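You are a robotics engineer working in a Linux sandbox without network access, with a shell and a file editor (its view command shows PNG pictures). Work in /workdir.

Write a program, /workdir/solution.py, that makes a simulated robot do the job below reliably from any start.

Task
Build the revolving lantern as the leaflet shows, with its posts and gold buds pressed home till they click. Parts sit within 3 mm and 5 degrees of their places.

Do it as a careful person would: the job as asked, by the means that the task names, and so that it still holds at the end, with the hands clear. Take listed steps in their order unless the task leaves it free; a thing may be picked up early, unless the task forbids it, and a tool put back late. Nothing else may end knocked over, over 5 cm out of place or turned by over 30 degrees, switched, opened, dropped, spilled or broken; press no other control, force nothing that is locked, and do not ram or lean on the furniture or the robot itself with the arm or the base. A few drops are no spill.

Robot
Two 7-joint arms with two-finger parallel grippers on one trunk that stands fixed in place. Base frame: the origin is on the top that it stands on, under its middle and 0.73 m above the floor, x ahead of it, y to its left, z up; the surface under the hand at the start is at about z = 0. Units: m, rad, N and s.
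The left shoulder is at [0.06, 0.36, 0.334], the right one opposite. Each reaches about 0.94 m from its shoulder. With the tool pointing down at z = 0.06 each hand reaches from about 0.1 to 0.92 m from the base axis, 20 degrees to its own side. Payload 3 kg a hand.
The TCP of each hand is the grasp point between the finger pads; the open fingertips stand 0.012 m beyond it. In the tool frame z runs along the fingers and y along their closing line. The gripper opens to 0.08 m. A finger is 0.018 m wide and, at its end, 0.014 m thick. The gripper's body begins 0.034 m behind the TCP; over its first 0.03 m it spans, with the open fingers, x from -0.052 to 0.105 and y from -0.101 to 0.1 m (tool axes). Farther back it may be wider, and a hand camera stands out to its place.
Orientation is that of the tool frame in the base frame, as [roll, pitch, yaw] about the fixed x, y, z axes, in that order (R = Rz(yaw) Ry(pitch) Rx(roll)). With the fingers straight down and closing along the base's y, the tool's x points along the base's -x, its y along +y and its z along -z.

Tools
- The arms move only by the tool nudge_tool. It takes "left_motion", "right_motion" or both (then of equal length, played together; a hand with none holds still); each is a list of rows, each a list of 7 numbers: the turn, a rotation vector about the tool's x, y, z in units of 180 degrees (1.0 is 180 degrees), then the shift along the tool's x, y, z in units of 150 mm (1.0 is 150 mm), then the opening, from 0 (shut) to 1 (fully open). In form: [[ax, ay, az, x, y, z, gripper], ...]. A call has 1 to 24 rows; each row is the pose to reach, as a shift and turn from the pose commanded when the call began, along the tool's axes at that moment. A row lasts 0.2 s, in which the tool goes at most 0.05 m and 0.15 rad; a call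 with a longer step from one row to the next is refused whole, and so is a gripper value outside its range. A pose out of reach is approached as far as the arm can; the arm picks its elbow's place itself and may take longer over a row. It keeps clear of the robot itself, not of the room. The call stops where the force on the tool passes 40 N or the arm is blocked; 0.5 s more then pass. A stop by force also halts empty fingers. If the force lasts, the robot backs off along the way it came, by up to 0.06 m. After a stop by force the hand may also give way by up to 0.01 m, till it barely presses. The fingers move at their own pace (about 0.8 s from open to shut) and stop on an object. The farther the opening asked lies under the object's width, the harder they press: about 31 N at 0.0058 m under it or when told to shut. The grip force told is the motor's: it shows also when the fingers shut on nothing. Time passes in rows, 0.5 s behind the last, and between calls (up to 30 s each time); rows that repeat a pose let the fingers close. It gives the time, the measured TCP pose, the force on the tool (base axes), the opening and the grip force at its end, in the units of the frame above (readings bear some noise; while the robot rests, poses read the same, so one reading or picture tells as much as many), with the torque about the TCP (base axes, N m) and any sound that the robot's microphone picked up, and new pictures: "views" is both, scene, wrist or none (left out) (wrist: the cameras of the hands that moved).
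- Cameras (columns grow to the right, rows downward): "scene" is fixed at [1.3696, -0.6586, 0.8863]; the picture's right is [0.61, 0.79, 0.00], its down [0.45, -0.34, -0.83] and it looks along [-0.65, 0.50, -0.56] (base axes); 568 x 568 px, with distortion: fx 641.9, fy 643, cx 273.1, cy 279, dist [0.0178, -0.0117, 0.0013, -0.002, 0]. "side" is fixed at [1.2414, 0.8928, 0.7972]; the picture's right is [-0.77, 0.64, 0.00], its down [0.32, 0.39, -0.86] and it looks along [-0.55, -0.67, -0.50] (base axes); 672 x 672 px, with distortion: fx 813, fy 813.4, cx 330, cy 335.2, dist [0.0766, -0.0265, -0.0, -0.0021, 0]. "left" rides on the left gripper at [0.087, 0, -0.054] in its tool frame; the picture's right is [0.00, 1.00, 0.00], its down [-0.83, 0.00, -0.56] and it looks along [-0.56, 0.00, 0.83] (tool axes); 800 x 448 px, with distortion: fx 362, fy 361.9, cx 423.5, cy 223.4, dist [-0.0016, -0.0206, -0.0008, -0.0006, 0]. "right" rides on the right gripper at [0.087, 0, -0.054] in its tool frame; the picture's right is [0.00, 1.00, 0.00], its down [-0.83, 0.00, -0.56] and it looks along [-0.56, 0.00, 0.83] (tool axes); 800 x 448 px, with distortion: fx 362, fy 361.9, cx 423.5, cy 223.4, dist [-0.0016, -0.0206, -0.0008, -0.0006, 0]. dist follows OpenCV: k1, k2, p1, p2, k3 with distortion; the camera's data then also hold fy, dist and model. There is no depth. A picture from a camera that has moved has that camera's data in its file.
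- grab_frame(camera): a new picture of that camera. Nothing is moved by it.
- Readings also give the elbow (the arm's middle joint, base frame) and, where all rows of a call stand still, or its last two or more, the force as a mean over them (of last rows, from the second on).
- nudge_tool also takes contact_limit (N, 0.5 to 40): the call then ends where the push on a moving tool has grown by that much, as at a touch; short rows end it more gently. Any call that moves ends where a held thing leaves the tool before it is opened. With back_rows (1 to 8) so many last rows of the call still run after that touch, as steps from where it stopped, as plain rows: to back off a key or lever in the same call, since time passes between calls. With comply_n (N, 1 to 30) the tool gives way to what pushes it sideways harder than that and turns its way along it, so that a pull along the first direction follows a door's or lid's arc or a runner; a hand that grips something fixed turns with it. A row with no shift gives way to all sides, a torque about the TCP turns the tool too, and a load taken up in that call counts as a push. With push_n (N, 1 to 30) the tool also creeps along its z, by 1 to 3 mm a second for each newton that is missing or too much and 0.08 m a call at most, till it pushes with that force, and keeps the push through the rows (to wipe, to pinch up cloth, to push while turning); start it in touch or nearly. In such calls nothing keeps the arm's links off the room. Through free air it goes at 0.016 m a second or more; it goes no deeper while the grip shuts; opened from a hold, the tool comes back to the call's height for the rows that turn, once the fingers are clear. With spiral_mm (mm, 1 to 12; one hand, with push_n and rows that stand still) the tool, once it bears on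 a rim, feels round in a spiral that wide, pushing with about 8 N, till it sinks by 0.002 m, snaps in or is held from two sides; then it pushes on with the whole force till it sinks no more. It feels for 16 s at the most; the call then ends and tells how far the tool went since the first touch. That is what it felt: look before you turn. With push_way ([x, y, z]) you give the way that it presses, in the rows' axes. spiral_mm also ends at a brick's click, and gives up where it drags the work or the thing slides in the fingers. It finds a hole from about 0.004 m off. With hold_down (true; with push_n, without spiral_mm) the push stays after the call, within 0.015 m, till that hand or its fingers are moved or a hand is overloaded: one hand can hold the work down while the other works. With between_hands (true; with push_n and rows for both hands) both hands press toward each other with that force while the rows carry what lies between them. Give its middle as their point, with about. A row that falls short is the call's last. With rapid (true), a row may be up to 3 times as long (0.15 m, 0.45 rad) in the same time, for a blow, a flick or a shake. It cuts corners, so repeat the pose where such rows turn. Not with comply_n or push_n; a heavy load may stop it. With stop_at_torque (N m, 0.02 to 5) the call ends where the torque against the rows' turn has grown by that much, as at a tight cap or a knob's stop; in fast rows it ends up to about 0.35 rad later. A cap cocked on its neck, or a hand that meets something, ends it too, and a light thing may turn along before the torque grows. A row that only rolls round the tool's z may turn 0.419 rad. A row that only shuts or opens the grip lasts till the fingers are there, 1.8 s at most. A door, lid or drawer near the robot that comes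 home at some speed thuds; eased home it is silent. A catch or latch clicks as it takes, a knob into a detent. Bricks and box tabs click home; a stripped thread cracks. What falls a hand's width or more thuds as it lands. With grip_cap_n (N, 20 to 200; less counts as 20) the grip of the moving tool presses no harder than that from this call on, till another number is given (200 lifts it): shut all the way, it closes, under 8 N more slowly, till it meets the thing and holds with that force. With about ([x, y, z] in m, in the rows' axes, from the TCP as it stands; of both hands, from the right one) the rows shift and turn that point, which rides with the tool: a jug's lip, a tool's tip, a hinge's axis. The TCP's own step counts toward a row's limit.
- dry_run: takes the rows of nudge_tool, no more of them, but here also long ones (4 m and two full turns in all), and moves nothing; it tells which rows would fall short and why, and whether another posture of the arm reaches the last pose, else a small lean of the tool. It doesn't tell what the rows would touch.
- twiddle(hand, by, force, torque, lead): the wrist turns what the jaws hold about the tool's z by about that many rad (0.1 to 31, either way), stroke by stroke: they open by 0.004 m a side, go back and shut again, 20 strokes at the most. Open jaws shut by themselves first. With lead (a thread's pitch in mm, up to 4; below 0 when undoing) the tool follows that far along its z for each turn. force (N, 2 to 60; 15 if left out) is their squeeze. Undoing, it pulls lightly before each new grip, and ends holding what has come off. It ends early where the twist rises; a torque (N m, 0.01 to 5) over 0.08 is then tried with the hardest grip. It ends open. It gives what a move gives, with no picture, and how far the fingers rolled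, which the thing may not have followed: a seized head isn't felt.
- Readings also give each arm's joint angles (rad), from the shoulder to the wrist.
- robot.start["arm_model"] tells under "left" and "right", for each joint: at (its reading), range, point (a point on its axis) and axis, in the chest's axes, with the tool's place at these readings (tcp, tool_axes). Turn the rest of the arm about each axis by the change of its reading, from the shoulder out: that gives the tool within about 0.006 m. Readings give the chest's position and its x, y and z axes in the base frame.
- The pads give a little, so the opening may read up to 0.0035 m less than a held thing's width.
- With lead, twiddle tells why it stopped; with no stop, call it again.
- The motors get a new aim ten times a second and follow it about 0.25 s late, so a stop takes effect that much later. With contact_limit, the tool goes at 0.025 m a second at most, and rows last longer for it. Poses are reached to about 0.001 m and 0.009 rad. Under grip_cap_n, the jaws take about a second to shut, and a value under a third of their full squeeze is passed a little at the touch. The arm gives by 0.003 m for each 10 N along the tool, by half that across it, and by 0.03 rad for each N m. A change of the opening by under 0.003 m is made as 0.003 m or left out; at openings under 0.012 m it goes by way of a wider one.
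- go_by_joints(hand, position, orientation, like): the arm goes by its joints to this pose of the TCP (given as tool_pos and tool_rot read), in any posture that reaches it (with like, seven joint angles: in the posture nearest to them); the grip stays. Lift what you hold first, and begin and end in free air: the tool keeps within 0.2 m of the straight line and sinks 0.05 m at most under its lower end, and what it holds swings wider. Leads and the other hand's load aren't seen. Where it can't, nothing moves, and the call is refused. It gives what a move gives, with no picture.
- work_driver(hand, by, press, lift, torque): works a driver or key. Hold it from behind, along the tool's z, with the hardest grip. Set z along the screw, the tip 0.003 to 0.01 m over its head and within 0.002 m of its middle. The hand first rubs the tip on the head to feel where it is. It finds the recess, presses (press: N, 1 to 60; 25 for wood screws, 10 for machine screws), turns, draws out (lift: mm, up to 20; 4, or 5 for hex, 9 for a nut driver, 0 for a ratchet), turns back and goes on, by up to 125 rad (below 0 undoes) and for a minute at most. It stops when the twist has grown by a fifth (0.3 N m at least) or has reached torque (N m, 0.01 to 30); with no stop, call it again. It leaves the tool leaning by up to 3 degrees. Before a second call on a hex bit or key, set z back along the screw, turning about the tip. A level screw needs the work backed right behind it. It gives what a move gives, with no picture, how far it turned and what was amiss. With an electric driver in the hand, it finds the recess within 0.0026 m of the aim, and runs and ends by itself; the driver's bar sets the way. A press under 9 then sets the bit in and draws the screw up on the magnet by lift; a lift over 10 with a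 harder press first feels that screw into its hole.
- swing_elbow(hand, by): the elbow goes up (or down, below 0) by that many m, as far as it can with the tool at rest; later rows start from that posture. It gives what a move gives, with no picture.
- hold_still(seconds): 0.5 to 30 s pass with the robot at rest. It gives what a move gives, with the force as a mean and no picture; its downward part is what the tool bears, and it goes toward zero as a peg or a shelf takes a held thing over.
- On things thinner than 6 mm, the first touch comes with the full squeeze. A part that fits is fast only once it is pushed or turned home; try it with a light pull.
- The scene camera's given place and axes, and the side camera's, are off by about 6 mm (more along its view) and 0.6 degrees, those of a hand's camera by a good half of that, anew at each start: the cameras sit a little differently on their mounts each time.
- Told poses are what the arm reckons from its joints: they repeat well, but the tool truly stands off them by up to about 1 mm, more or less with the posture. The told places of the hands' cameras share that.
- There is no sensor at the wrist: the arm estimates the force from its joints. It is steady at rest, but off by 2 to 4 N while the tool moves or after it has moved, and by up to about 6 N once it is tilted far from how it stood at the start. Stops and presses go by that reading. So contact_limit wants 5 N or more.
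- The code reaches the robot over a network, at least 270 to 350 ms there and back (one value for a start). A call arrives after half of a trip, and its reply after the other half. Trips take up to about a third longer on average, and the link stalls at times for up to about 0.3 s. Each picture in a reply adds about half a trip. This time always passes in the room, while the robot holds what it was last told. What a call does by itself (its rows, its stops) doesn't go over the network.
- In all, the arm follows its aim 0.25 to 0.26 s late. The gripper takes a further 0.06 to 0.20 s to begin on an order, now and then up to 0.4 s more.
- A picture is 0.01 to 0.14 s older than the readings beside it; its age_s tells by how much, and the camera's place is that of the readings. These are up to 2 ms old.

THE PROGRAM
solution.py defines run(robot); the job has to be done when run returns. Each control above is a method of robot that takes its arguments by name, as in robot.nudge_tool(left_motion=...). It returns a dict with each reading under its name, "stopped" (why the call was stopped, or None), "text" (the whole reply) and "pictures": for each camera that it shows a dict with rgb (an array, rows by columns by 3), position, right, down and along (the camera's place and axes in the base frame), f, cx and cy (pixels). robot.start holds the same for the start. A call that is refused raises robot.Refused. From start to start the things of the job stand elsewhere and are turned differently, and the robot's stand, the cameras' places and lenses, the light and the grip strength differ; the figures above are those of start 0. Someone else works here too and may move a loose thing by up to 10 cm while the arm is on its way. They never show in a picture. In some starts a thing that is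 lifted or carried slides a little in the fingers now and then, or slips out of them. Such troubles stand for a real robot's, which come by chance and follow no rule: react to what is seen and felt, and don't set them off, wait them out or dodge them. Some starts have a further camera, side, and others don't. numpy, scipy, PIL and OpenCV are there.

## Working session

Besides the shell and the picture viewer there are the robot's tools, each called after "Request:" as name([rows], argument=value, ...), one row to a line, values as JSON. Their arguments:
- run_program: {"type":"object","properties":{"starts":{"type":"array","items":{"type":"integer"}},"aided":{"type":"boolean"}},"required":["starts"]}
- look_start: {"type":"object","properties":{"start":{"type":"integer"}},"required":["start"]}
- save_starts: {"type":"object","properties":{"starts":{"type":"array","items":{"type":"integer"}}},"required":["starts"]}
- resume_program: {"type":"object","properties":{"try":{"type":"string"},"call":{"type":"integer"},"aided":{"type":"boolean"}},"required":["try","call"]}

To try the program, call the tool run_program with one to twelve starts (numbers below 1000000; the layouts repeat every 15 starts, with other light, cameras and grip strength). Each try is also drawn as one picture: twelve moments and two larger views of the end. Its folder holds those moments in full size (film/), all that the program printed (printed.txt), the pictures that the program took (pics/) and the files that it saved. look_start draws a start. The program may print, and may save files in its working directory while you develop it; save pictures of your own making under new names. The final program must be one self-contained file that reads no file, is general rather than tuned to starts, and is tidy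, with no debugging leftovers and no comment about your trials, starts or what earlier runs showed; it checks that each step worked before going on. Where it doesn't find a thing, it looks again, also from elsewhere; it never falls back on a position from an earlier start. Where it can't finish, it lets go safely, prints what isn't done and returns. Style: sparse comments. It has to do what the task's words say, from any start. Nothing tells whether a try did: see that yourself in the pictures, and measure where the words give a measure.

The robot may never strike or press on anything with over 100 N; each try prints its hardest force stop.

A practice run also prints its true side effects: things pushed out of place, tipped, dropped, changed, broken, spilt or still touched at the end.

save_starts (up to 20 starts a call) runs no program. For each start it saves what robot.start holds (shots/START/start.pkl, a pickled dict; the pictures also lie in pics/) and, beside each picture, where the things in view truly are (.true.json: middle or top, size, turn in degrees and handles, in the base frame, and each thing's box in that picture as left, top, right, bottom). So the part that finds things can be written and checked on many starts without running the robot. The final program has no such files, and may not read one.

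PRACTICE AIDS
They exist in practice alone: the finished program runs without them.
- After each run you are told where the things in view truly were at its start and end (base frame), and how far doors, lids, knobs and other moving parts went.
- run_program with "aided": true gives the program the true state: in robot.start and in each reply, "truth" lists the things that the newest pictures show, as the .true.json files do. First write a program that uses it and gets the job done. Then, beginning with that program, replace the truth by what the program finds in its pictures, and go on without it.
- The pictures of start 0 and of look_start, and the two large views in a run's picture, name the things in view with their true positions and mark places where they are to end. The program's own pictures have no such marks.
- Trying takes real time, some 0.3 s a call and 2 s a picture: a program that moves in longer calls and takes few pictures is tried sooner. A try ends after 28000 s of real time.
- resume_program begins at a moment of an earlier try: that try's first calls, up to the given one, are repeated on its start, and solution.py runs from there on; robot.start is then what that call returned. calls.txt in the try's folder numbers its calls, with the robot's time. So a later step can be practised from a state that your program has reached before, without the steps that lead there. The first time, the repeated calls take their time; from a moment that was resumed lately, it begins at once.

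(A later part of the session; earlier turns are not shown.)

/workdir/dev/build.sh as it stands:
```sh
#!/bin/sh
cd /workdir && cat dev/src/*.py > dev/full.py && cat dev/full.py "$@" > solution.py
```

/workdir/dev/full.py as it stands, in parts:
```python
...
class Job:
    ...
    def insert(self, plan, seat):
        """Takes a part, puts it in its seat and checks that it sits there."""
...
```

```bash
cd /workdir; cat dev/src/a_core.py dev/src/c_shapes.py dev/src/f_kit.py
```

```text
"""Builds the revolving lantern: posts, lamp, drum, screens, top frame, buds."""
import itertools
import re
from contextlib import suppress
from dataclasses import dataclass
from functools import lru_cache

import cv2
import numpy as np
from numpy.linalg import inv
from scipy import ndimage
from scipy.spatial import cKDTree
from scipy.spatial.transform import Rotation

X, Y, Z = np.eye(3)
DEG = np.pi / 180
CORNERS = np.array([[-1, 1], [1, 1], [1, -1], [-1, -1]])


class Trouble(Exception):
    """A step did not work."""


class NoWay(Trouble):
    """A move could not be begun."""


class FellShort(Trouble):
    """A move ended at the arm's limits."""


# ---------------------------------------------------------------- geometry

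def unit(v):
    v = np.asarray(v, float)
    return v / np.maximum(np.linalg.norm(v, axis=-1, keepdims=True), 1e-12)


def rot(v):
    return cv2.Rodrigues(np.asarray(v, float))[0]


def rotvec(R):
    return Rotation.from_matrix(R[:3, :3]).as_rotvec()


def pose(p=(0, 0, 0), R=None):
    T = np.eye(4)
    T[:3, 3] = p
    if R is not None:
        T[:3, :3] = R[:3, :3]
    return T


def spin(v):
    return pose(R=rot(v))


def upright(p, yaw=0.0):
    return pose(p, rot(Z * yaw))


def pointing(p, axis):
    """A pose at p whose z lies along axis and whose y is level."""
    axis = unit(axis)
    return pose(p, rot(Z * np.arctan2(axis[1], axis[0])) @ rot(Y * np.arccos(np.clip(axis[2], -1, 1))))


def carry(T, points):
    return np.asarray(points, float) @ T[:3, :3].T + T[:3, 3]


def shifted(T, d):
    return pose(T[:3, 3] + d, T)


def at(T):
    return T[:3, 3]


def yaw_of(T):
    return np.arctan2(T[1, 0], T[0, 0])


def tilt_of(T):
    return np.arccos(np.clip(T[2, 2], -1, 1))


def gap(a, b):
    return np.linalg.norm(np.asarray(a)[:2] - np.asarray(b)[:2])


def wrap(angle, period=2 * np.pi):
    return (angle + period / 2) % period - period / 2


def angle_between(A, B):
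    return np.linalg.norm(rotvec(inv(A) @ B))


def twist_between(A, B):
    """The turn about its own z that brings A nearest to B."""
    R = inv(A) @ B
    return np.arctan2(R[1, 0] - R[0, 1], R[0, 0] + R[1, 1])


def roll_pitch_yaw(T):
    """Angles about the fixed axes; also right at a pitch of 90 degrees."""
    yaw = yaw_of(T)
    R = rot(-Z * yaw) @ T[:3, :3]
    return [np.arctan2(-R[1, 2], R[1, 1]), np.arctan2(-R[2, 0], R[0, 0]), yaw]


def hand_pose(p, yaw=0.0, pitch=0.0, roll=0.0):
    """Fingers down; at yaw 0 the camera is on the robot's side, and pitch raises it."""
    return pose(p, rot(Z * yaw) @ rot(Y * pitch) @ rot(X * roll) @ np.diag([-1.0, 1, -1]))


# ---------------------------------------------------------------- shapes

TABLE, RED, MAROON, PINK, YELLOW, GOLD, WOOD, WHITE, GREEN, DARK, PLAIN = range(-1, 10)


class Solid:
    """A convex body of one colour, made of stacked polygons."""

    def __init__(self, colour, rings):
        self.colour, self.rings = colour, rings
        ahead = np.roll(rings, -1, 1)
        sides = unit(np.cross(ahead[:-1] - rings[:-1], rings[1:] - rings[:-1]))
        cap = np.broadcast_to(Z, rings[:1].shape)
        faces = np.r_[-cap, sides, cap]
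        self.normals = np.r_[[-Z, Z], sides.reshape(-1, 3)]
        self.offsets = (self.normals * np.r_[rings[[0, -1], 0], rings[:-1].reshape(-1, 3)]).sum(1)
        # Each edge: its two ends and the normals of its two faces.
        self.edges = np.r_[np.stack([rings, ahead, faces[:-1], faces[1:]], 2),
                           np.stack([rings[:-1], rings[1:], np.roll(sides, 1, 1), sides], 2)].reshape(-1, 4, 3)


def brick(colour, centre, half):
    return Solid(colour, np.array([[centre + half * (i, j, k) for i, j in CORNERS[::-1]] for k in (-1, 1)]))


def block(colour, x, y, z):
    return brick(colour, *box(x, y, z))


def rod(colour, profile, centre=(0, 0), sides=20):
    """A round body from (radius, height) pairs in mm."""
    angle = np.linspace(0, 2 * np.pi, sides, endpoint=False)
    circle = np.c_[np.cos(angle), np.sin(angle)] * (1 + (np.pi / sides) ** 2 / 4)
    return Solid(colour, np.array([np.c_[centre + r * circle, np.full(sides, z)] for r, z in profile]) / 1000)


class Shape:
    """Solids joined into one part, with points along their edges and over their skin."""

    def __init__(self, solids, spacing=0.004, skin=0.008):
        self.solids = solids
        self.colours = np.array([s.colour for s in solids])
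        self.normals = np.concatenate([s.normals for s in solids])
        self.offsets = np.concatenate([s.offsets for s in solids])
        self.first = np.cumsum([0] + [len(s.offsets) for s in solids[:-1]])
        spans = np.array([(s.rings.min((0, 1)), s.rings.max((0, 1))) for s in solids])
        self.boxes = np.stack([spans.mean(1), (spans[:, 1] - spans[:, 0]) / 2], 1)
        low, high = spans[:, 0].min(0), spans[:, 1].max(0)
        self.middle, self.radius = (low + high) / 2, np.linalg.norm(high - low) / 2

        edges = np.concatenate([s.edges for s in solids])
        owner = np.repeat(np.arange(len(solids)), [len(s.edges) for s in solids])
        run = edges[:, 1] - edges[:, 0]
        count = np.ceil(np.linalg.norm(run, axis=1) / spacing).astype(int)
        index = np.repeat(np.arange(len(edges)), count)
        share = np.concatenate([(np.arange(n) + 0.5) / n for n in count])
        self.points = edges[index, 0] + share[:, None] * run[index]
        self.runs, self.faces, self.owner = (run / count[:, None])[index], edges[index, 2:], owner[index]

        grid = np.stack(np.meshgrid(*[np.linspace(a, b, int((b - a) / skin) + 2) for a, b in zip(low, high)]), -1)
        grid = grid.reshape(-1, 3)
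        depth = np.maximum.reduceat(grid @ self.normals.T - self.offsets, self.first, 1).min(1)
        cloud = np.r_[edges[:, 0], self.points, grid[(depth < 1e-4) & (depth > -skin)]]
        self.cloud = cloud[np.unique(np.round(cloud / spacing), axis=0, return_index=True)[1]]

    def cast(self, origin, rays):
        """Distance along each ray to the first solid that it meets, and that solid's number."""
        slope = rays @ self.normals.T
        reach = (self.offsets - self.normals @ origin) / np.where(slope == 0, 1e-12, slope)
        enter = np.maximum.reduceat(np.where(slope < 0, reach, -np.inf), self.first, 1)
        leave = np.minimum.reduceat(np.where(slope >= 0, reach, np.inf), self.first, 1)
        enter[(enter > leave) | (enter < 0)] = np.inf
        return enter.min(1), enter.argmin(1)


class Thing:
    """A shape at a place."""

    def __init__(self, shape, place):
        self.shape, self.pose = shape, place

    def moved(self, move):
        return Thing(self.shape, move @ self.pose)

    @property
    def middle(self):
        return carry(self.pose, self.shape.middle)

    @property
    def cloud(self):
        return carry(self.pose, self.shape.cloud)

    @property
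    def bottom(self):
        return self.cloud[:, 2].min()


def screen_shape(colour):
    return Shape([block(colour, 54.5, 0.4, (9, 131))] + [block(WOOD, 54.5, 2, z) for z in ((0, 9), (131, 140))]
                 + [block(WOOD, x, 2, (0, 140)) for x in ((-63.5, -54.5), (54.5, 63.5))])


# The kit, in mm. Each part's origin is the middle of its underside; the base's and the tray's, of their top.
TRAY_TOP, BASE_TOP, FRAME_TOP, PITCH = 0.012, 0.040, 0.190, 0.068
BASE = Shape([block(RED, 85, 85, (-0.2, 0)), block(PLAIN, 85, 85, (-20, -0.2)), rod(PLAIN, [(22, 0), (22, 8)])]
             + [block(DARK, (x - 5.4, x + 5.4), (y - 5.4, y + 5.4), (-1, 0.03)) for x, y in CORNERS * 68],
             spacing=0.003)
POST = Shape([block(MAROON, sorted((2.75 * x, 8 * x)), sorted((2.75 * y, 8 * y)), (14, 154)) for x, y in CORNERS]
             + [block(WOOD, 5, 5, (0, 14)), block(MAROON, 4, 4, (14, 154)),
                rod(WOOD, [(3.5, 154), (3.5, 171), (2, 176)], sides=12)])
YELLOW_SCREEN, PINK_SCREEN = screen_shape(YELLOW), screen_shape(PINK)
LAMP = Shape([rod(WHITE, [(18, 0), (18, 24), (8, 27)]), rod(GOLD, [(8, 27), (8, 66), (4.5, 78)], sides=16),
              rod(PLAIN, [(2, 78), (2, 112)], sides=8)])
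DRUM = Shape([rod(GOLD, [(45.5, 83), (45.5, 86)]), rod(PLAIN, [(46, 0), (46, 83)], sides=32),
              rod(GREEN, [(46.05, 2), (46.05, 8.5)], sides=32), rod(GREEN, [(46.05, 74), (46.05, 81)], sides=32),
              rod(PLAIN, [(8, 86), (8, 105)], sides=12)], spacing=0.006)
FRAME_BARS = [(82, span) for span in ((-82, -54), 7, (54, 82))]
FRAME = Shape([block(colour, *spans, z) for colour, z in ((RED, (7.8, 8)), (PLAIN, (0, 7.8)))
               for bar in FRAME_BARS for spans in (bar, bar[::-1])]
              + [rod(PLAIN, [(4.4, 7), (4.4, 8.03)], c, sides=12) for c in CORNERS * 68]
              + [rod(GOLD, [(10.5, 8), (10.5, 32), (9, 34)])])
BUD = Shape([rod(GOLD, [(9.5, 0), (11, 1.5), (11, 14), (8, 22), (0.7, 30)], sides=16)], spacing=0.002, skin=0.005)
TRAY = Shape([block(WOOD, 160, 430, (-12, 0)), block(WOOD, (-160, -152), 430, (0, 8))], spacing=0.006, skin=1)
LEAFLET = Shape([block(WHITE, (-1, 0), 210, (0, 30)), block(WHITE, (-1, 0), 210, (30, 297))], spacing=0.008, skin=0.012)
COUNTER = Shape([block(PLAIN, 300, (0, 50), (0, 85)), block(PLAIN, 300, (50, 150), (0, 170))],
                spacing=0.015, skin=0.015)
POST_RACK = Shape([block(WOOD, 15, 28, (-2, 14))])
SCREEN_RACK = Shape([block(WOOD, span, 28, (-4, 20)) for span in ((-50, -32), (32, 50))])


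# ---------------------------------------------------------------- the parts

@dataclass(eq=False)
class Grip:
    pose: np.ndarray     # of the tool, in the part's frame
    width: float
    play: float          # between each open finger and the part
    cost: float
    rough: bool = False  # good only for the part as it lies

    @property
    def opening(self):
        return self.width + 2 * self.play


def top_grips(height, width, play=10, pitches=(0,), yaws=(0,)):
    """Grips from above at a height on the part's axis; mm and degrees."""
    return [Grip(hand_pose(Z * height / 1000, yaw * DEG, pitch * DEG), width / 1000, play / 1000,
                 abs(pitch) / 10 + yaw / 100) for pitch in pitches for yaw in yaws]


def side_grips(heights, widths, play, pitches, backs=(3.5, 6), yaws=(0,)):
    """Grips across the axis, with the camera toward either end, deep and shallow; the first height is the best."""
    return [Grip(hand_pose(Z * height / 1000, yaw * DEG, s * pitch * DEG) @ pose(-Z * back / 1000),
                 width / 1000, play / 1000,
                 (90 - pitch) / 20 + 0.5 * (s < 0) + 0.2 * (back - 3) + abs(height - heights[0]) / 50)
            for (height, width), pitch, s, back, yaw
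            in itertools.product(np.broadcast(heights, widths), pitches, (1, -1), backs, yaws)]


def tight_grips(part):
    """More grips on a lying part, for tight spots: all along a long one, and from all sides on a small one."""
    if part.shape is POST:
        return side_grips((84, 64, 104, 44, 124, 24, 146, 2, 168), [16] * 7 + [10, 7], 5,
                          (90, 72, 55), (6, 9), (0, 12, -12, 22, -22))
    if part.shape is LAMP:
        return (side_grips((38, 60), 16, 6, (90, 72, 55)) + side_grips([12], 36, 6, (90, 72, 55))
                + side_grips((90, 104), 4, 6, (90, 72, 55)))
    grips = []
    for yaw, pitch in itertools.product(steps(10), (0, 15, -15, 30, -30)) if part.shape is BUD else ():
        tool = hand_pose(part.middle, yaw * DEG, pitch * DEG)
        cloud = carry(inv(tool), part.cloud)
        ends = np.array([cloud[s * cloud[:, 1] > (s * cloud[:, 1]).max() - 0.0005].mean(0) for s in (-1, 1)])
        (x, y, _), (skew, width, _) = ends.mean(0), ends[1] - ends[0]
        for aside, past in itertools.product((0, 0.003, -0.003, 0.0055, -0.0055), (0.008, 0.005, 0.0025)):
            if abs(skew) / 2 + abs(aside) < 0.0085:
                place = tool @ pose((x + aside, y, ends[:, 2].max() + past - 0.012))
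                cost = 0.5 + abs(pitch) / 40 + 100 * (abs(aside) + abs(skew)) + 0.003 / past
                grips.append(Grip(inv(part.pose) @ place, width, 0.004, cost, rough=True))
    return grips


@dataclass
class Kind:
    name: str
    shape: Shape
    seats: list             # where they go, in the base's frame
    turns: int              # its symmetry; 0 is round
    marks: list             # the solids to search for
    stances: list           # how it is laid out
    fallen: list            # how else it may come to rest
    tries: int              # how many of these to fit at each likely place
    spread: tuple           # how far off a likely place may be
    least: float            # the support that counts as found
    grips: list             # for putting it in
    lead: float             # height over its seat at which it is lined up
    entered: float          # height over its seat below which it has found its way in
    clicks: bool = False
    rack: Shape = None
    side_grips: list = ()   # for standing it up
    flanks: tuple = (90,)   # its tilts when it lies, in degrees

    @property
    def nearby(self):
        return np.minimum(self.spread, (4, 4, 1, 8, 8, 8))

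    @property
    def spins(self):
        count = self.turns or 24
        return [spin(Z * 2 * np.pi * k / count) for k in range(count)]

    def matched(self, goal, now):
        """The goal, turned by the part's symmetry to be most like the present pose."""
        yaw = twist_between(goal, now)
        return goal @ spin(Z * (yaw - wrap(yaw, 2 * np.pi / self.turns) if self.turns else yaw))


class Part(Thing):
    def __init__(self, kind, place):
        super().__init__(kind.shape, place)
        self.kind = kind

    @property
    def stands(self):
        return tilt_of(self.pose) < 30 * DEG

    @property
    def grips(self):
        return self.kind.grips if self.stands else [*self.kind.side_grips, *tight_grips(self)]

    def rocked(self):
        """Yields a lying part as it would rest on each of its flanks."""
        for tilt in () if self.stands else self.kind.flanks:
            turn = spin(unit(np.cross(Z, self.pose[:3, 2])) * (tilt * DEG - tilt_of(self.pose)))
            thing = Thing(self.shape, turn @ self.pose)
            yield thing.moved(pose(np.r_[(self.middle - thing.middle)[:2], self.bottom - thing.bottom]))


def steps(step, end=360):
    return range(0, end, step)


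def corner_seats(z):
    return [upright((x * PITCH, y * PITCH, z)) for y in (1, -1) for x in (-1, 1)]


def screen_kind(name, shape, way):
    seats = [upright(s * PITCH * way, np.pi / 2 * way[0]) for s in (-1, 1)]
    fallen = (resting(shape, (0.014, 0.032), (0, 12, 24, 40), steps(15), X)
              + resting(shape, (0.008, 0.026), (90, 80, 60), steps(15), X))
    return Kind(name, shape, seats, 2, [0], resting(shape, 0.016, turns=(0, 90)), fallen, 1, (5, 5, 2, 3, 3, 3), 0.3,
                top_grips(133, 4, 9), lead=0.168, entered=0.006, rack=SCREEN_RACK)


POSTS = Kind('post', POST, corner_seats(-0.014), 4, [0, 1, 2, 3], resting(POST, 0.014),
             resting(POST, (0.006, 0.028, BASE_TOP), turns=(0, 30, 60))
             + resting(POST, (0.008, 0.028, BASE_TOP), [90], steps(10, 180))
             + resting(POST, 0.012, (80, 65, 50), steps(12)),
             1, (5, 5, 1, 2, 2, 2), 0.33, top_grips(147, 16), lead=0.024, entered=0.009, clicks=True, rack=POST_RACK,
             side_grips=side_grips((110, 140, 80), 16, 7, (90, 70, 50), (5.5, 8)))
LAMPS = Kind('lamp', LAMP, [pose()], 0, [0, 1],
             resting(LAMP, (TRAY_TOP, 0)) + resting(LAMP, 0.001, (90, 100.3), steps(20)),
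             resting(LAMP, BASE_TOP, (0, 12), steps(90)) + resting(LAMP, (TRAY_TOP, BASE_TOP), (90, 100.3), steps(20)),
             3, (6, 6, 6, 8, 8, 8), 0.28, top_grips(97, 4, 10, (0, 12, -12, 24, -24)), lead=0.018, entered=0.004,
             side_grips=side_grips((52, 60), 16, 8, (90, 84, 78, 70, 60)), flanks=(90, 100.3))
DRUMS = Kind('drum', DRUM, [pose(Z * 0.030)], 0, [3],
             resting(DRUM, TRAY_TOP) + resting(DRUM, 0.002, [13], steps(45)) + resting(DRUM, 0.006, [90], steps(20)),
             resting(DRUM, (TRAY_TOP, BASE_TOP, 0.07), (10, 30), steps(45)),
             4, (8, 8, 6, 8, 8, 8), 0.4, top_grips(99, 16, 10, (0, 15, -15)), lead=0.095, entered=0.005,
             side_grips=side_grips([101], 16, 10, (70, 60, 50)))
YELLOWS = screen_kind('yellow screen', YELLOW_SCREEN, X)
PINKS = screen_kind('pink screen', PINK_SCREEN, Y)
FRAMES = Kind('top frame', FRAME, [pose(Z * 0.142)], 4, list(range(6)), resting(FRAME, TRAY_TOP, turns=steps(10, 90)),
              resting(FRAME, (0, 0.025, 0.185, 0.2), turns=steps(10, 90)),
              1, (6, 6, 5, 3, 3, 6), 0.45, top_grips(24, 21, yaws=(0, 30, 60)), lead=0.03, entered=0.004)
BUDS = Kind('bud', BUD, corner_seats(0.151), 0, [0], resting(BUD, 0.006) + resting(BUD, 0.006, [90], steps(45)),
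            resting(BUD, (0.034, FRAME_TOP)) + resting(BUD, (0.034, FRAME_TOP), [90], steps(45)),
            9, (6, 6, 8, 15, 15, 15), 0.42, top_grips(15, 22, 7, (0, 15, -15)), lead=0.02, entered=0.007, clicks=True,
            side_grips=side_grips([13.5], 22, 6, (90, 75)), flanks=(90, 110))
STEPS = [POSTS, LAMPS, DRUMS, YELLOWS, PINKS, FRAMES, BUDS]
```

```bash
cd /workdir; cat dev/src/h_arm.py dev/src/b_kin.py; cat dev/t66.py dev/t17.py dev/dbg.py
```

```text
# ---------------------------------------------------------------- the arms

FLOOR = 0.11          # an empty hand stays above any part that may have been moved
LOADED_FLOOR = 0.035  # a part is carried low


class Link:
    """The robot's controls, with the newest readings and whether a click was heard."""

    def __init__(self, robot):
        self.robot, self.readings, self.clicked = robot, robot.start, False

    def call(self, control, **arguments):
        try:
            self.readings = getattr(self.robot, control)(**arguments)
        except self.robot.Refused as refusal:
            raise NoWay(f'{control} was refused: {refusal}') from None
        self.clicked |= bool(re.search('heard:.*(snap|click)', self.readings['text']))
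        return self.readings


class Arm:
    """One arm, with the pose and opening that it was last told.

    load is the part that it holds, in the tool's frame; grasp and width are its pose and width as gripped."""

    def __init__(self, link, side):
        start = link.readings
        self.link, self.side, self.sign = link, side, 1 if side == 'left' else -1
        chest = pose(start['chest position'], np.array(start['chest axes']).T)
        self.model = Kinematics(start['arm_model'][side], chest)
        self.aim, self.opening = self.tool, 0.08
        self.load = self.grasp = self.width = None
        self.camera = Camera(start['pictures'][side], self.tool)
        self.told_mount = self.camera.mount

    def read(self, name):
        return self.link.readings[f'{self.side}_{name}']

    @property
    def tool(self):
        return pose(self.read('tool_pos'), Rotation.from_euler('xyz', self.read('tool_rot')).as_matrix())

    @property
    def joints(self):
        return np.array(self.read('joint angles'))

    @property
    def empty(self):
        return self.read('opening') < 0.0015

    @property
    def held(self):
        return Part(self.load.kind, self.aim @ self.load.pose)

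    @property
    def body(self):
        boxes = np.r_[HAND_BOXES, finger_boxes(self.read('opening'))]
        return Thing(Shape([brick(PLAIN, *b) for b in boxes], spacing=0.015, skin=0.02), self.tool)

    def row(self, turn=(0, 0, 0), shift=(0, 0, 0)):
        return np.r_[np.divide(turn, np.pi), np.divide(shift, 0.15), min(self.opening / 0.08, 1)].tolist()

    def view(self, picture, blockers):
        tool = pose(self.read('tool_pos'), Camera(picture, np.eye(4)).mount @ inv(self.told_mount))
        return View(self.camera, picture['rgb'], tool, self.read('opening'), blockers)

    def check_load(self):
        if self.load and self.read('opening') < max(self.width - 0.004, 0.0015):
            self.width = self.read('opening')
            raise Trouble(f'the {self.load.kind.name} has slipped' + ' out' * self.empty)

    def slide(self, target, step=0.012, limit=None, rest=0):
        """Moves in a straight line; with a limit, only till it touches. Tells whether it got there."""
        start, move = self.aim, inv(self.aim) @ target
        turn, shift = rotvec(move), at(move)
        count = int(np.clip(np.ceil(max(np.linalg.norm(shift) / step, np.linalg.norm(turn) / 0.1)), 1, 24 - rest))
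        shares = np.minimum(np.arange(1, count + rest + 1) / count, 1)
        options = {'contact_limit': limit} if limit else {}
        reply = self.link.call('nudge_tool', **{self.side + '_motion': [self.row(s * turn, s * shift) for s in shares]},
                               **options)
        self.aim = target
        if 'out of reach' in reply['text'] and np.linalg.norm(at(self.tool) - at(target)) > 0.004:
            self.aim = self.tool
            raise FellShort(f'the {self.side} arm fell short')
        if reply['stopped']:
            share = carry(inv(start), at(self.tool)) @ shift / max(shift @ shift, 1e-12)
            on_line = start @ pose(share * shift, rot(np.clip(share, 0, 1) * turn))
            self.aim = on_line if limit else self.tool
        self.check_load()
        if reply['stopped'] and not limit:
            raise Trouble(f'the {self.side} arm was stopped: {reply["stopped"]}')
        return not reply['stopped']

    def descend(self, target):
        """Comes to the target from above, so that friction leaves the joints as it will on the way further down."""
        if at(self.aim)[2] < at(target)[2] + 0.008:
            self.slide(shifted(target, Z * 0.01))
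        if not self.slide(target, step=0.004, limit=10) and at(self.tool)[2] > at(target)[2] + 0.002:
            self.slide(shifted(self.aim, Z * 0.03))
            raise Trouble(f'the {self.load.kind.name} touched too early')

    def grip(self, opening):
        self.opening = opening
        self.link.call('nudge_tool', **{self.side + '_motion': [self.row()]})

    def jump(self, target, q):
        reply = self.link.call('go_by_joints', hand=self.side, position=at(target).tolist(),
                               orientation=[float(angle) for angle in roll_pitch_yaw(target)], like=q.tolist())
        self.aim = self.tool if reply['stopped'] else target
        self.check_load()
        if reply['stopped']:
            raise Trouble(f'the {self.side} arm was stopped: {reply["stopped"]}')

    def straight(self, room, start, end, q):
        """Whether the straight move between two poses is clear, begun in the posture q."""
        move = inv(start) @ end
        tools = np.array([start @ pose(s * at(move), rot(s * rotvec(move))) for s in np.linspace(0.1, 1, 10)])
        least = min(room.passage(self, start), room.passage(self, end), 0.015) - 0.001
        if any(room.passage(self, tool) < least for tool in tools):
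            return False
        line, good = self.model.inverse(tools[4:], [q] * 6, relax=False)
        return good.all() and room.arm(self.model, line) > 0.004

    def gate(self, room, tool, q, level):
        """Where the hand gets to a level from a pose and posture by a clear, straight move; None if nowhere."""
        return next(((end, posture) for end, posture in self.model.gates(tool, q, level)
                     if gap(at(end), at(tool)) < 0.01 or self.straight(room, tool, end, q)), None)

    def routes(self, room, target, postures):
        """Yields clear ways to the target as poses with postures: one to rise to, then those of a joint move."""
        floor, starts = LOADED_FLOOR if self.load else FLOOR, {}
        for q in postures + [q for _, _, q in self.model.postures([target], self.joints)]:
            for level in np.arange(min(at(self.aim)[2], at(target)[2]), 0.55, 0.025):
                over = np.array([shifted(T, Z * max(level - at(T)[2], 0)) for T in (self.aim, target)])
                if min(room.passage(self, T, floor) for T in over) < 0.02 or room.arm(self.model, q) < 0.004:
                    continue
                if level not in starts:
                    starts[level] = (self.gate(room, self.aim, self.joints, level)
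                                     or (over[0], self.model.inverse(over[:1], [self.joints], relax=False)[0][0]))
                (start, first), (end, last) = starts[level], self.gate(room, target, q, level) or (None, q)
                line = np.linspace(first, last, 25)
                tools = self.model.forward(line)[0]
                if (end is not None and room.arm(self.model, line) > 0.015
                        and all(room.passage(self, T, floor) > 0.02 for T in tools)):
                    step = 24 // min(int(np.abs(last - first)[:6].max() / 1.1) + 1, 4)
                    yield [(start, first), *zip(tools[step:-1:step], line[step:-1:step]), (end, last)]

    def unfold(self, room):
        """Moves the hand away from the shoulder, for when the robot's own body bars the way up."""
        for turn, rise in itertools.product((0, 0.6, -0.6, 1.2, -1.2), (0.1, 0.05, 0.01)):
            end = shifted(self.aim, rot(Z * turn) @ self.model.outward(self.aim) * 0.07 + Z * rise)
            if self.straight(room, self.aim, end, self.joints):
                with suppress(FellShort):
                    self.slide(end)
                    return

    def cross(self, room, target, postures):
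        """Gets near the target by the joints; where the robot refuses one way or rises otherwise, by another."""
        refusals = 0
        for _ in range(5):
            route = next(itertools.islice(self.routes(room, target, postures), 2 * refusals, None), None)
            if not route:
                break
            (start, first), *legs = route
            try:
                if not np.allclose(self.aim, start, atol=1e-3):
                    self.slide(start, step=0.03)
                if np.abs(self.joints - first).max() < 0.3:
                    for tool, q in legs:
                        self.jump(tool, q)
                    return
            except FellShort:
                self.unfold(room)
            except NoWay:
                refusals += 1
        raise NoWay(f'the {self.side} arm has no clear way')

    def travel(self, room, target, like=None):
        """Goes to a pose, if possible in the posture that follows from a given one."""
        near = np.linalg.norm(at(target) - at(self.aim)) < 0.15 and angle_between(self.aim, target) < 0.6
        postures = []
        if like is not None:
            (own, wanted), good = self.model.inverse(np.array([target, target]), [self.joints, like], relax=False)
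            if good[1]:
                postures, near = [wanted], near and np.abs(own - wanted).max() < 0.2
        if not (near and self.straight(room, self.aim, target, self.joints)):
            self.cross(room, target, postures)
        if not np.allclose(self.aim, target, atol=2e-4):
            self.slide(target)


# ---------------------------------------------------------------- arm model

def box(x, y, z):
    """Centre and half sizes from three ranges in mm; a single number means plus and minus."""
    spans = np.array([(-r, r) if np.isscalar(r) else r for r in (x, y, z)]) / 1000
    return np.array([spans.mean(1), (spans[:, 1] - spans[:, 0]) / 2])


def box_corners(boxes, signs=np.array(list(itertools.product((-1, 1), repeat=3)))):
    return (boxes[:, None, 0] + boxes[:, None, 1] * signs).reshape(-1, 3)


def box_distance(boxes, points):
    if not len(points):
        return np.inf
    d = np.abs(points[:, None] - boxes[:, 0]) - boxes[:, 1]
    return (np.linalg.norm(np.maximum(d, 0), axis=2) + np.minimum(d.max(2), 0)).min()


HAND_BOXES = np.array([
    box(21, 102, (-64, -34)), box(32, 102, (-126, -64)),
    box((-52, -20), 22, (-86, -36)), box((70, 106), 18, (-80, -36)), box((30, 85), 10, (-110, -65)),
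    box(46, 46, (-165, -100)), box(42, 92, (-160, -110))])


@lru_cache
def finger_boxes(opening):
    w = opening * 500
    return np.array([box(half, sorted((s * w, s * (w + thick))), z) for s in (-1, 1)
                     for half, thick, z in ((9, 14, (0, 12)), (9, 18, (-12, 0)), (11, 26, (-34, -12)))])


class Kinematics:
    """Forward and inverse kinematics of one arm, for many postures at once."""
    LOW_MARGIN = np.array([0.16, 0.16, 0.16, 0.5, 0.16, 0.16, 0.16])
    HIGH_MARGIN = np.array([0.16, 0.16, 0.16, 0.06, 0.16, 0.16, 0.16])
    SPARED = np.array([1, 1, 1, 0.2, 1, 1, 1])

    def __init__(self, model, chest):
        self.ref = np.array(model['at'])
        self.low, self.high = np.array(model['range']).T
        self.points = carry(chest, model['point'])
        self.axes = unit(model['axis']) @ chest[:3, :3].T
        self.tool = chest @ pose(model['tcp'], Rotation.from_matrix(np.array(model['tool_axes']).T).as_matrix())
        self.cross = np.array([np.cross(np.eye(3), a) for a in self.axes])

    def forward(self, q):
        """Tool poses, joint points and joint axes."""
        q = np.atleast_2d(q) - self.ref
        T = np.tile(np.eye(4), (len(q), 1, 1))
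        points, axes = [], []
        for p, a, K, angle in zip(self.points, self.axes, self.cross, q.T[:, :, None, None]):
            points.append(T[:, :3, :3] @ p + T[:, :3, 3])
            axes.append(T[:, :3, :3] @ a)
            R = np.eye(3) + np.sin(angle) * K + (1 - np.cos(angle)) * (K @ K)
            T[:, :3, 3] = points[-1] - T[:, :3, :3] @ R @ p
            T[:, :3, :3] = T[:, :3, :3] @ R
        return T @ self.tool, np.stack(points, 1), np.stack(axes, 1)

    def strain(self, q):
        """Cost of a posture and its gradient: elbow up, wrist straight, away from the limits."""
        weight = np.array([0.0, 0.0, 0.5, 0.0, 0.05, 0.0, 0.02])
        off = q - (self.low + self.high) / 2
        over = np.sign(off) * np.maximum(np.abs(off) - (self.high - self.low) / 2 + 0.6, 0)
        return (weight * off ** 2 + 4 * over ** 2).sum(-1), 2 * weight * off + 8 * over

    def inverse(self, targets, seeds, relax=True, spare=0.0, rounds=40):
        """Postures for the targets, and whether each one got there well inside the limits."""
        q = np.array(seeds, float)
        for k in range(rounds + 1):
            T, points, axes = self.forward(q)
            turn = Rotation.from_matrix(targets[:, :3, :3] @ T[:, :3, :3].transpose(0, 2, 1)).as_rotvec()
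            error = np.c_[targets[:, :3, 3] - T[:, :3, 3], 0.3 * turn]
            if k == rounds or not relax and np.abs(error).max() < 1e-5:
                break
            J = np.concatenate([np.cross(axes, T[:, None, :3, 3] - points), 0.3 * axes], 2)
            solve = J @ np.linalg.inv(J.transpose(0, 2, 1) @ J + 2e-4 * np.eye(6))
            drift = -0.25 * self.strain(q)[1] * (relax and k < rounds - 6)
            step = drift + np.einsum('nij,nj->ni', solve, error - np.einsum('nij,ni->nj', J, drift))
            step /= np.maximum(np.abs(step).max(1, keepdims=True) / 0.4, 1)
            q = np.clip(q + step, self.low + 0.05, self.high - 0.05)
        leeway = np.minimum(q - self.low - self.LOW_MARGIN, self.high - self.HIGH_MARGIN - q)
        return q, (leeway > spare * self.SPARED).all(1) & (np.linalg.norm(error, axis=1) < 5e-4)

    def postures(self, targets, near, spare=0.0):
        """Elbow-up postures that reach the poses, as (cost, number of the pose, joints), the best first."""
        wrists = [(0.0, -2.4), (0.0, -0.8), (0.0, 0.8), (1.4, -2.0), (-1.4, -2.0), (1.4, 0.4), (-1.4, 0.4)]
        number = np.repeat(np.arange(len(targets)), len(wrists))
        reach = np.array(targets)[number, :3, 3] - self.points[0]
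        swing = np.arctan2(reach[:, 1], reach[:, 0]) * np.sign(self.axes[0, 2])
        seeds = np.tile([[0.0, 0.2, 0.0, 2.1, roll, 1.0, twist] for roll, twist in wrists], (len(targets), 1))
        seeds[:, 0] = swing
        q, good = self.inverse(np.array(targets)[number], seeds, spare=spare)
        good &= (np.abs(q[:, 2]) < 0.75 - 3 * spare) & (np.abs(q[:, 0] - swing) < 1.4 - spare)
        cost = self.strain(q)[0] + 0.02 * ((q - near) ** 2).sum(1) + 2 * (reach[:, :2] ** 2).sum(1)
        cost += 6 * np.maximum(q[:, 3] - 2.55, 0)
        found = []
        for k in np.flatnonzero(good)[np.argsort(cost[good])]:
            if all(n != number[k] or np.abs(q[k] - other).max() > 0.3 for _, n, other in found):
                found.append((cost[k], number[k], q[k]))
        return found

    def outward(self, tool):
        return unit((at(tool) - self.points[0]) * (1, 1, 0))

    def gates(self, tool, q, level):
        """Yields poses at a level, about over the tool's, to which the arm slides without folding up; with postures."""
        for d in (0, 0.06, -0.06, 0.12, 0.18):
            way = Z * max(level - at(tool)[2], 0) + self.outward(tool) * d
            line = np.array([shifted(tool, s * way) for s in (0.2, 0.4, 0.7, 1)])
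            postures, good = self.inverse(line, [q] * len(line), relax=False)
            if good[-1] and postures[-1, 3] < 2.85 and postures[:, 3].max() < max(q[3], 2.96):
                yield line[-1], postures[-1]

    def balls(self, q):
        """Balls round the wrist, forearm and upper arm: centres (n, k, 3) and radii (k)."""
        T, points, axes = self.forward(q)
        shoulder, elbow, wrist, along = points[:, 0], points[:, 3], points[:, 5], T[:, :3, 2]
        bulge = -np.sign(self.points[0, 1]) * axes[:, 5]
        sway = np.clip(0.15 / (np.abs(np.atleast_2d(q)[:, 5:6]) + 0.01), 0, 0.8)  # a straight wrist rolls freely
        centres = [T[:, :3, 3] - d * along for d in (0.175, 0.215)] + [wrist - 0.025 * bulge]
        centres += [wrist + 0.085 * (np.cos(sway) * bulge + s * np.sin(sway) * np.cross(bulge, axes[:, 4]))
                    for s in (-1, 1)]
        centres += [wrist + s * (elbow - wrist) + d * bulge
                    for s, d in zip((0.2, 0.4, 0.6, 0.8, 1), (0.06, 0.04, 0.015, 0, 0))]
        centres += [shoulder + s * (points[:, 2] - shoulder) for s in (0.4, 0.6, 0.8, 1.0)]
        return np.stack(centres, 1), np.array([52, 55, 64, 68, 68, 68, 72, 75, 75, 90, 105, 105, 105, 105]) / 1000
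import pickle,glob,re,numpy as np,sys
for f in sorted(glob.glob('/workdir/runs/0[23]*/log.txt')):
    run=f.split('/')[-2]
    if run[:3] not in sys.argv[1:]: continue
    L=open(f).read().split('\n'); last=None; first=None; ev=[]
    for g in sorted(glob.glob(f[:-7]+'look*.pkl')):
        n=int(g[-8:-4])
        try: d=pickle.load(open(g,'rb'))
        except Exception: continue
        b=[t for t in d['truth'] if 'lantern base' in t['name']]
        if not b: continue
        b=np.r_[np.array(b[0]['centre'][:2])*1e3,b[0]['yaw']]
        if first is None: first=b
        if last is not None and (np.linalg.norm(b[:2]-last[1][:2])>1.9 or abs(b[2]-last[1][2])>1.5):
            step=[l for l in L if re.match(r'.{18}(insert|shift) ',l) and int(l[:4])<=last[0]]
            ev.append('    %d-%d %s %s'%(last[0],n,b-last[1],step[-1][18:125] if step else ''))
        last=n,b
    if last and (ev or np.linalg.norm((last[1]-first)[:2])>2.3): print(run,last[1]-first); print('\n'.join(ev))
# offline planner test
from t15 import *
class FL:
    def __init__(s,st): s.start=st
def job_of(n):
    sc,V,by,st=scene_of(n); st=pickle.load(open('/workdir/shots/%d/start.pkl'%n,'rb'))
    j=Job(FL(st)); j.scene=sc; return j
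def show(p): return 'None' if not p else '%s %.1f pick(%s y%.0f l%.0f) place(y%.0f l%.0f z%.0f)'%(p.arm.side[0],p.cost,np.round(at(p.pick)*1e3)[:2].astype(int),wrap(np.arctan2(-p.pick[0,1],p.pick[1,1]))/DEG,180-tilt_of(p.pick)/DEG,wrap(np.arctan2(-p.place[0,1],p.place[1,1]))/DEG,180-tilt_of(p.place)/DEG,at(p.place)[2]*1e3)
if __name__=='__main__':
  for n in map(int,sys.argv[1:]):
    j=job_of(n); sc=j.scene; t0=time.time(); print('== layout',n)
    def shift(plan):
        print('  shift',plan.part.kind.name,show(plan),np.round(at(plan.place@inv(plan.grip.pose))*1e3)); plan.part.pose=sc.settled(plan.part.kind,plan.place@inv(plan.grip.pose))
    def insert(plan,seat):
        if plan.part.kind in (BUDS,LAMPS): print('  ins',plan.part.kind.name,show(plan))
        sc.loose.remove(plan.part); sc.lantern.append(Thing(plan.part.shape,sc.base@seat))
    j.shift,j.insert=shift,insert; j.survey=lambda:None; j.free_hands=lambda:sys.exit(str([(p.kind.name,np.round(p.middle*1e3).tolist(),np.round(p.pose[:3,2],2).tolist()) for p in sc.loose]))
    try: j.build()
    except (Trouble,SystemExit) as t: print('FAIL',t)
    print('  t %.1f'%(time.time()-t0))


# ---- debug hooks
import time as _t, pickle as _pk
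_LOG = open('log.txt', 'w')
_S = {'clock': 0, 'n': 0, 'truth': {}, 'views': 0}
np.set_printoptions(precision=1, suppress=True, linewidth=200)
def log(*a):
    print('%4d %6.1f %5.1f' % (_S['n'], _S['clock'], _t.process_time()), *a, file=_LOG, flush=True)
_call = Link.call
def _c(self, control, **k):
    try:
        r = _call(self, control, **k)
    except Trouble as t:
        log('   REFUSED', t); raise
    _S['clock'] = r.get('clock', 0); _S['n'] += 1
    if 'truth' in r and r['truth'] and r.get('pictures'): _S['truth'] = r['truth']
    side = k.get('hand') or ('left' if 'left_motion' in k else 'right')
    heard = re.findall('heard:[^\n]*', r['text'])
    if r['stopped'] or heard or 'contact_limit' in k:
        log('     ', control, side, 'lim', k.get('contact_limit'), 'pos', np.array(r[side + '_tool_pos']) * 1e3, 'F', np.array(r[side + '_wrist_force']), 'open', r[side + '_opening'], (r['stopped'] or '')[:130], heard)
    return r
Link.call = _c
_H = {'post': .088, 'lamp': .056, 'drum': .0525, 'screen': .07, 'frame': .017, 'bud': .015, 'base': None}
def terr(name, P):
    key = next(k for k in _H if k in name)
    c = carry(P, Z * _H[key]) if _H[key] else at(P)
    T = [t for t in _S['truth'] if key in t['name']]
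    if not T: return ''
    t = min(T, key=lambda t: np.linalg.norm(np.array(t['centre']) - c))
    return 'ERR %s tilt %.1f/%.1f' % ((c - t['centre']) * 1e3, tilt_of(P) / DEG, t.get('tilt', 0))
def _wrap(cls, name, before=None, after=None):
    f = getattr(cls, name)
    def g(self, *a, **k):
        if before: log(name, before(self, *a, **k))
        try:
            r = f(self, *a, **k)
        except Trouble as t:
            log('  !', name, t); raise
        if after: log(' ', name, '->', after(self, r, *a, **k))
        return r
    setattr(cls, name, g)
def _show(p): return '%s %s cost %.1f pick(%s y%.0f l%.0f) place(%s y%.0f l%.0f)' % (p.part.kind.name, p.arm.side, p.cost, at(p.pick) * 1e3, wrap(np.arctan2(-p.pick[0, 1], p.pick[1, 1])) / DEG, 180 - tilt_of(p.pick) / DEG, at(p.place) * 1e3, wrap(np.arctan2(-p.place[0, 1], p.place[1, 1])) / DEG, 180 - tilt_of(p.place) / DEG)
_refit = refit
def refit(group, views, others, spread, pivot=None):
    r = _refit(group, views, others, spread, pivot)
    _S['fit'] = 'share %.2f moved %s %.1fdeg' % (r[1], (carry(r[0], group[0].middle) - group[0].middle) * 1e3, np.linalg.norm(rotvec(r[0])) / DEG)
    return r
_wrap(Job, 'survey', lambda s: '', lambda s, r: [(p.kind.name, np.round(p.middle * 1e3).astype(int).tolist(), round(tilt_of(p.pose) / DEG)) for p in s.scene.loose])
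_wrap(Job, 'search', lambda s, k: [x.name for x in k], lambda s, r, k: [s.scene.missing(x) for x in k])
_wrap(Job, 'insert', lambda s, p, *a: _show(p), lambda s, r, p, *a: _S['fit'])
_wrap(Job, 'shift', lambda s, p: _show(p))
_wrap(Job, 'park', lambda s, a: a.side)
_wrap(Job, 'track_part', None, lambda s, r, p, v: _S['fit'] + ' ' + terr(p.kind.name, p.pose))
_wrap(Job, 'track_load', None, lambda s, r, a, v, *_: 'slip %s %s open %.1f ' % (at(a.load.pose @ inv(a.grasp)) * 1e3, rotvec(a.load.pose @ inv(a.grasp)) / DEG, a.read('opening') * 1e3) + terr(a.load.kind.name, r) + ' foot %s' % (at(inv(s.scene.base) @ r) * 1e3))
_wrap(Job, 'track_lantern', None, lambda s, r, *a: _S['fit'] + ' ' + terr('base', s.scene.base) + ' yaw %.2f' % (yaw_of(s.scene.base) / DEG))
_wrap(Job, 'free_hands', lambda s: '')
_wrap(Arm, 'cross')
_wrap(Job, 'check_seated', None, lambda s, r, a, p, seat: _S['fit'] + ' off %s ' % (at(inv(s.scene.base @ seat) @ p.pose) * 1e3) + terr(p.kind.name, p.pose))
_look = Job.look
def _l(self, *arms):
    v = _look(self, *arms)
    _S['views'] += 1
    sc = self.scene
    shapes = [TRAY, LEAFLET, COUNTER, POST_RACK, SCREEN_RACK, BASE] + [k.shape for k in STEPS]
    d = dict(views=[(w.camera, w.rgb, w.tool, a.read('opening'), a.side, self.other(a).tool, self.other(a).read('opening')) for w, a in zip(v, arms)],
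             table=sc.table, truth=_S['truth'], joints={a.side: a.joints for a in self.arms},
             loads={a.side: (shapes.index(a.load.shape), a.load.pose) for a in self.arms if a.load},
             **{k: [(shapes.index(t.shape), t.pose) for t in getattr(sc, k)] for k in ('fixed', 'lantern', 'loose')})
    d['views'] = [((c.mount, c.focus, c.centre, c.dist, c.size, c.tray), cv2.imencode('.png', im)[1], *r) for c, im, *r in d['views']]
    _pk.dump(d, open('look%04d.pkl' % _S['n'], 'wb'))
    return v
Job.look = _l
```

```bash
cd /workdir/dev; ./build.sh; python3 -c "import sys; sys.path.insert(0,'..'); import solution; print('ok')"; python3 t66.py 021 023 024 030 032; grep -h "^.\{18\}insert bud" ../runs/03[02]_*/log.txt | sed 's/.*\(bud [a-z]*\).*place(.*\] \(y.*\))/\1 \2/' | sort | uniq -c | sort -rn | head -30
```

```text
ok
021_start1054 [ 3. -2.  1.]
    507-524 [ 2. -2.  2.] insert bud right cost 5.4 pick([476.1  19.7 205. ] y90 l0) place([ 542.6 -114.7  205.4] y89 l0)
023_start1078 [-1.  3.  1.]
    389-401 [-3.  2.  2.] insert bud left cost 5.8 pick([447.8 354.1  26.6] y53 l0) place([405.9 125.4 204.1] y105 l90)
    417-426 [ 2.  1. -1.] insert bud left cost 5.4 pick([430.8 456.4  26.6] y90 l0) place([543.3 125.8 205.3] y75 l90)
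024_start1098 [ 2.  1. -1.]
    530-541 [ 2.  1. -1.] insert bud left cost 5.4 pick([550.7 376.6  26.6] y90 l0) place([544.1 125.6 204.4] y75 l90)
030_start1125 [ 2.  1. -2.]
    495-506 [ 2.  1. -2.] insert bud left cost 5.7 pick([549.3 175.2  26.6] y-180 l0) place([542.9  27.3 204.8] y75 l90)
032_start1146 [ 3.  2. -2.]
    426-436 [ 3.  2. -2.] insert bud left cost 5.2 pick([571.4 384.3  26.6] y-45 l0) place([544.7 174.8 205.1] y75 l90)
032_start1148 [-2. -2.  2.]
    467-474 [-2. -2.  2.] insert bud right cost 8.5 pick([430.5 153.9  28.9] y135 l15) place([ 406.7 -119.4  206. ] y90 l75)
     16 bud left y90 l90
     14 bud left y75 l90
     12 bud left y-90 l90
      6 bud left y-90 l0
      6 bud left y-105 l75
      3 bud right y90 l0
      3 bud left y90 l75
      3 bud left y-180 l0
      2 bud right y91 l0
      2 bud right y-75 l90
      2 bud left y91 l75
      2 bud left y76 l90
      2 bud left y180 l0
      2 bud left y-90 l75
      2 bud left y-89 l0
      2 bud left y-119 l90
      2 bud left y-105 l90
      1 bud right y92 l75
      1 bud right y92 l0
      1 bud right y90 l75
      1 bud right y89 l0
      1 bud right y-90 l90
      1 bud right y-89 l75
      1 bud right y-88 l90
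      1 bud left y77 l90
      1 bud left y31 l90
      1 bud left y-92 l75
      1 bud left y-89 l90
      1 bud left y-89 l75
      1 bud left y-179 l0
```

```bash
cd /workdir/runs; awk '$1>=405 && $1<=440' 032_start1146/log.txt | cut -c1-220; ls 032_start1146 | grep look04 | tr '\n' ' '; echo; awk '$1>=478 && $1<=510' 030_start1125/log.txt | cut -c1-220
```

```text
 406  891.5 135.7   insert -> share 0.44 moved [-0.  -0.2  0.1] 0.0deg
 406  891.5 136.9 insert bud left cost 5.2 pick([571.4 384.3  26.6] y-45 l0) place([544.7 174.8 205.1] y75 l90)
 412  903.2 137.1   track_part -> share 0.57 moved [ 0.9 -0.9  0. ] 10.2deg ERR [ 0.7 -0.3  0.1] tilt 90.0/90.0
 414  906.7 137.2   track_part -> share 0.51 moved [ 0.2 -0.7  0. ] 3.5deg ERR [ 0.6 -0.8  0.1] tilt 90.0/90.0
 416  910.8 137.3       nudge_tool left lim 8 pos [571.8 383.5  27. ] F [ 2.1  0.6 -0.8] open 0.0343  []
 419  915.8 137.3   track_load -> slip [-0.2 -0.2 -0.2] [ 0.  0. -0.] open 20.3 ERR [-0.  -0.8 -0.2] tilt 90.0/90.0 foot [104.4 271.2  42.2]
 424  924.9 138.9   track_lantern -> share 0.45 moved [-0.2  0.1 -0.2] 0.0deg ERR [ 0.4 -1.4 10.5] tilt 0.0/0.0 yaw -0.06
 424  924.9 139.0   track_load -> slip [-0.1 -0.2 -0.3] [ 0. -0.  0.] open 20.3 ERR [ 0.2 -0.6  1. ] tilt 0.3/0.0 foot [ 68.6  67.9 183.5]
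 425  928.4 139.0       nudge_tool left lim 10 pos [544.  175.  224.5] F [ 2.  -0.8 -1.6] open 0.0203  []
 426  929.4 140.5   track_lantern -> share 0.43 moved [-0.  0.  0.] 0.0deg ERR [ 0.3 -1.4 10.5] tilt 0.0/0.0 yaw -0.04
 426  929.4 140.6   track_load -> slip [ 0.  -0.2 -0.4] [0. 0. 0.] open 20.3 ERR [ 0.6 -1.   0.9] tilt 0.2/0.0 foot [ 68.2  67.4 171.4]
 427  934.3 140.6       nudge_tool left lim 7 pos [544.2 175.3 206.5] F [ 1.1 -0.4 -0.7] open 0.0203  []
 428  936.3 140.6       nudge_tool left lim 36 pos [544.  175.9 204.2] F [ 2.8  0.6 24.8] open 0.0203  ['heard: snap']
 431  940.8 140.6   insert -> share 0.43 moved [-0.  0.  0.] 0.0deg
 431  940.8 141.5 insert bud left cost 5.4 pick([592.2 465.1  27.7] y-0 l5) place([406.4  32.3 205.1] y-105 l90)
 436  950.1 141.7   track_part -> share 0.57 moved [-0.3  2.4 -0. ] 8.2deg ERR [ 0.5 -1.1  0.1] tilt 90.0/90.0
 438  953.7 141.9   track_part -> share 0.55 moved [ 0.4 -0.2  0.3] 5.1deg ERR [ 0.5 -1.2  0.1] tilt 90.0/90.0
 440  957.8 141.9       nudge_tool left lim 8 pos [591.1 467.6  27.2] F [ 1.4  1.3 -0.1] open 0.0343  []
look0401.pkl look0412.pkl look0414.pkl look0419.pkl look0424.pkl look0426.pkl look0436.pkl look0438.pkl look0443.pkl look0449.pkl look0451.pkl look0462.pkl look0464.pkl look0469.pkl look0474.pkl look0476.pkl 
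 481 1053.5 154.8   track_part -> share 0.80 moved [-0.8  0.3 -0. ] 0.4deg ERR [-0.  -0.5  0.1] tilt 90.0/90.0
 483 1057.1 154.9   track_part -> share 0.78 moved [ 0.1 -0.  -0.1] 0.5deg ERR [ 0.  -0.5  0.1] tilt 90.0/90.0
 485 1061.5 154.9       nudge_tool left lim 8 pos [548.3 175.4  26.4] F [0.  0.5 1. ] open 0.0345  []
 488 1066.6 155.0   track_load -> slip [-0.3  0.  -0.8] [-0.  0.  0.] open 20.5 ERR [-0.6 -0.2  1.8] tilt 90.0/90.0 foot [ 61.1 220.   43.6]
 493 1078.6 156.3   track_lantern -> share 0.44 moved [ 0.2 -0.1 -0.3] 0.0deg ERR [-0.4  0.4 10. ] tilt 0.0/0.0 yaw 0.24
 493 1078.6 156.4   track_load -> slip [ 1.1  0.4 -1.1] [-0.   0.2 -0. ] open 20.3 ERR [-0.4  1.1  0.6] tilt 0.4/0.0 foot [ 67.4  69.1 184.6]
 494 1082.0 156.4       nudge_tool left lim 10 pos [543.3  26.5 223.6] F [-1.9 -4.   1.8] open 0.0203  []
 495 1083.3 157.7   track_lantern -> share 0.46 moved [-0.1  0.   0.2] 0.0deg ERR [-0.5  0.4 10.2] tilt 0.1/0.0 yaw 0.26
 495 1083.3 157.7   track_load -> slip [ 0.5  0.3 -0.8] [-0.   0.2 -0.1] open 20.3 ERR [0.4 1.1 0.6] tilt 0.3/1.0 foot [ 68.2  68.4 170.5]
 496 1087.7 157.7       nudge_tool left lim 7 pos [543.5  26.2 205.6] F [-0.9 -2.7 -0.1] open 0.0203  []
 497 1089.7 157.7       nudge_tool left lim 36 pos [543.4  26.1 203.3] F [ 0.  -2.2 21.5] open 0.0203  ['heard: snap']
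 500 1094.2 157.8   insert -> share 0.46 moved [-0.1  0.   0.2] 0.0deg
 500 1094.2 158.3 insert bud right cost 6.1 pick([468.4 215.8  26.6] y180 l0) place([ 543.7 -115.5  204.8] y-75 l90)
 501 1096.2 158.3 park left
 506 1107.8 158.5   track_part -> share 0.75 moved [-1.6  1.3 -0. ] 0.4deg ERR [-1.7  1.1  0.1] tilt 90.0/90.0
 509 1113.4 158.6   track_part -> share 0.74 moved [ 0.3 -0.2 -0.3] 0.8deg ERR [-1.4  0.9  0.1] tilt 90.0/90.0
```

```bash
cd /workdir/runs; grep -nE "^ *(42[6-9]|43[0-7])\b" 032_start1146/calls.txt | cut -c1-700; ls 032_start1146 | grep -v look; head -5 032_start1146/calls.txt | cut -c1-300
```

```text
426:426 929.4 s nudge_tool
427:427 934.3 s nudge_tool
428:428 936.3 s nudge_tool
429:429 937.5 s nudge_tool
430:430 938.7 s nudge_tool
431:431 940.8 s nudge_tool
432:432 942.6 s nudge_tool
433:433 944.6 s go_by_joints
434:434 946.5 s go_by_joints
435:435 949.1 s nudge_tool
436:436 950.1 s nudge_tool
437:437 952.6 s nudge_tool
calls.txt
film
film.png
log.txt
pics
printed.txt
solution.py
1 0.9 s nudge_tool
2 3.7 s go_by_joints
3 6.1 s go_by_joints
4 7.1 s nudge_tool
5 9.7 s go_by_joints
```

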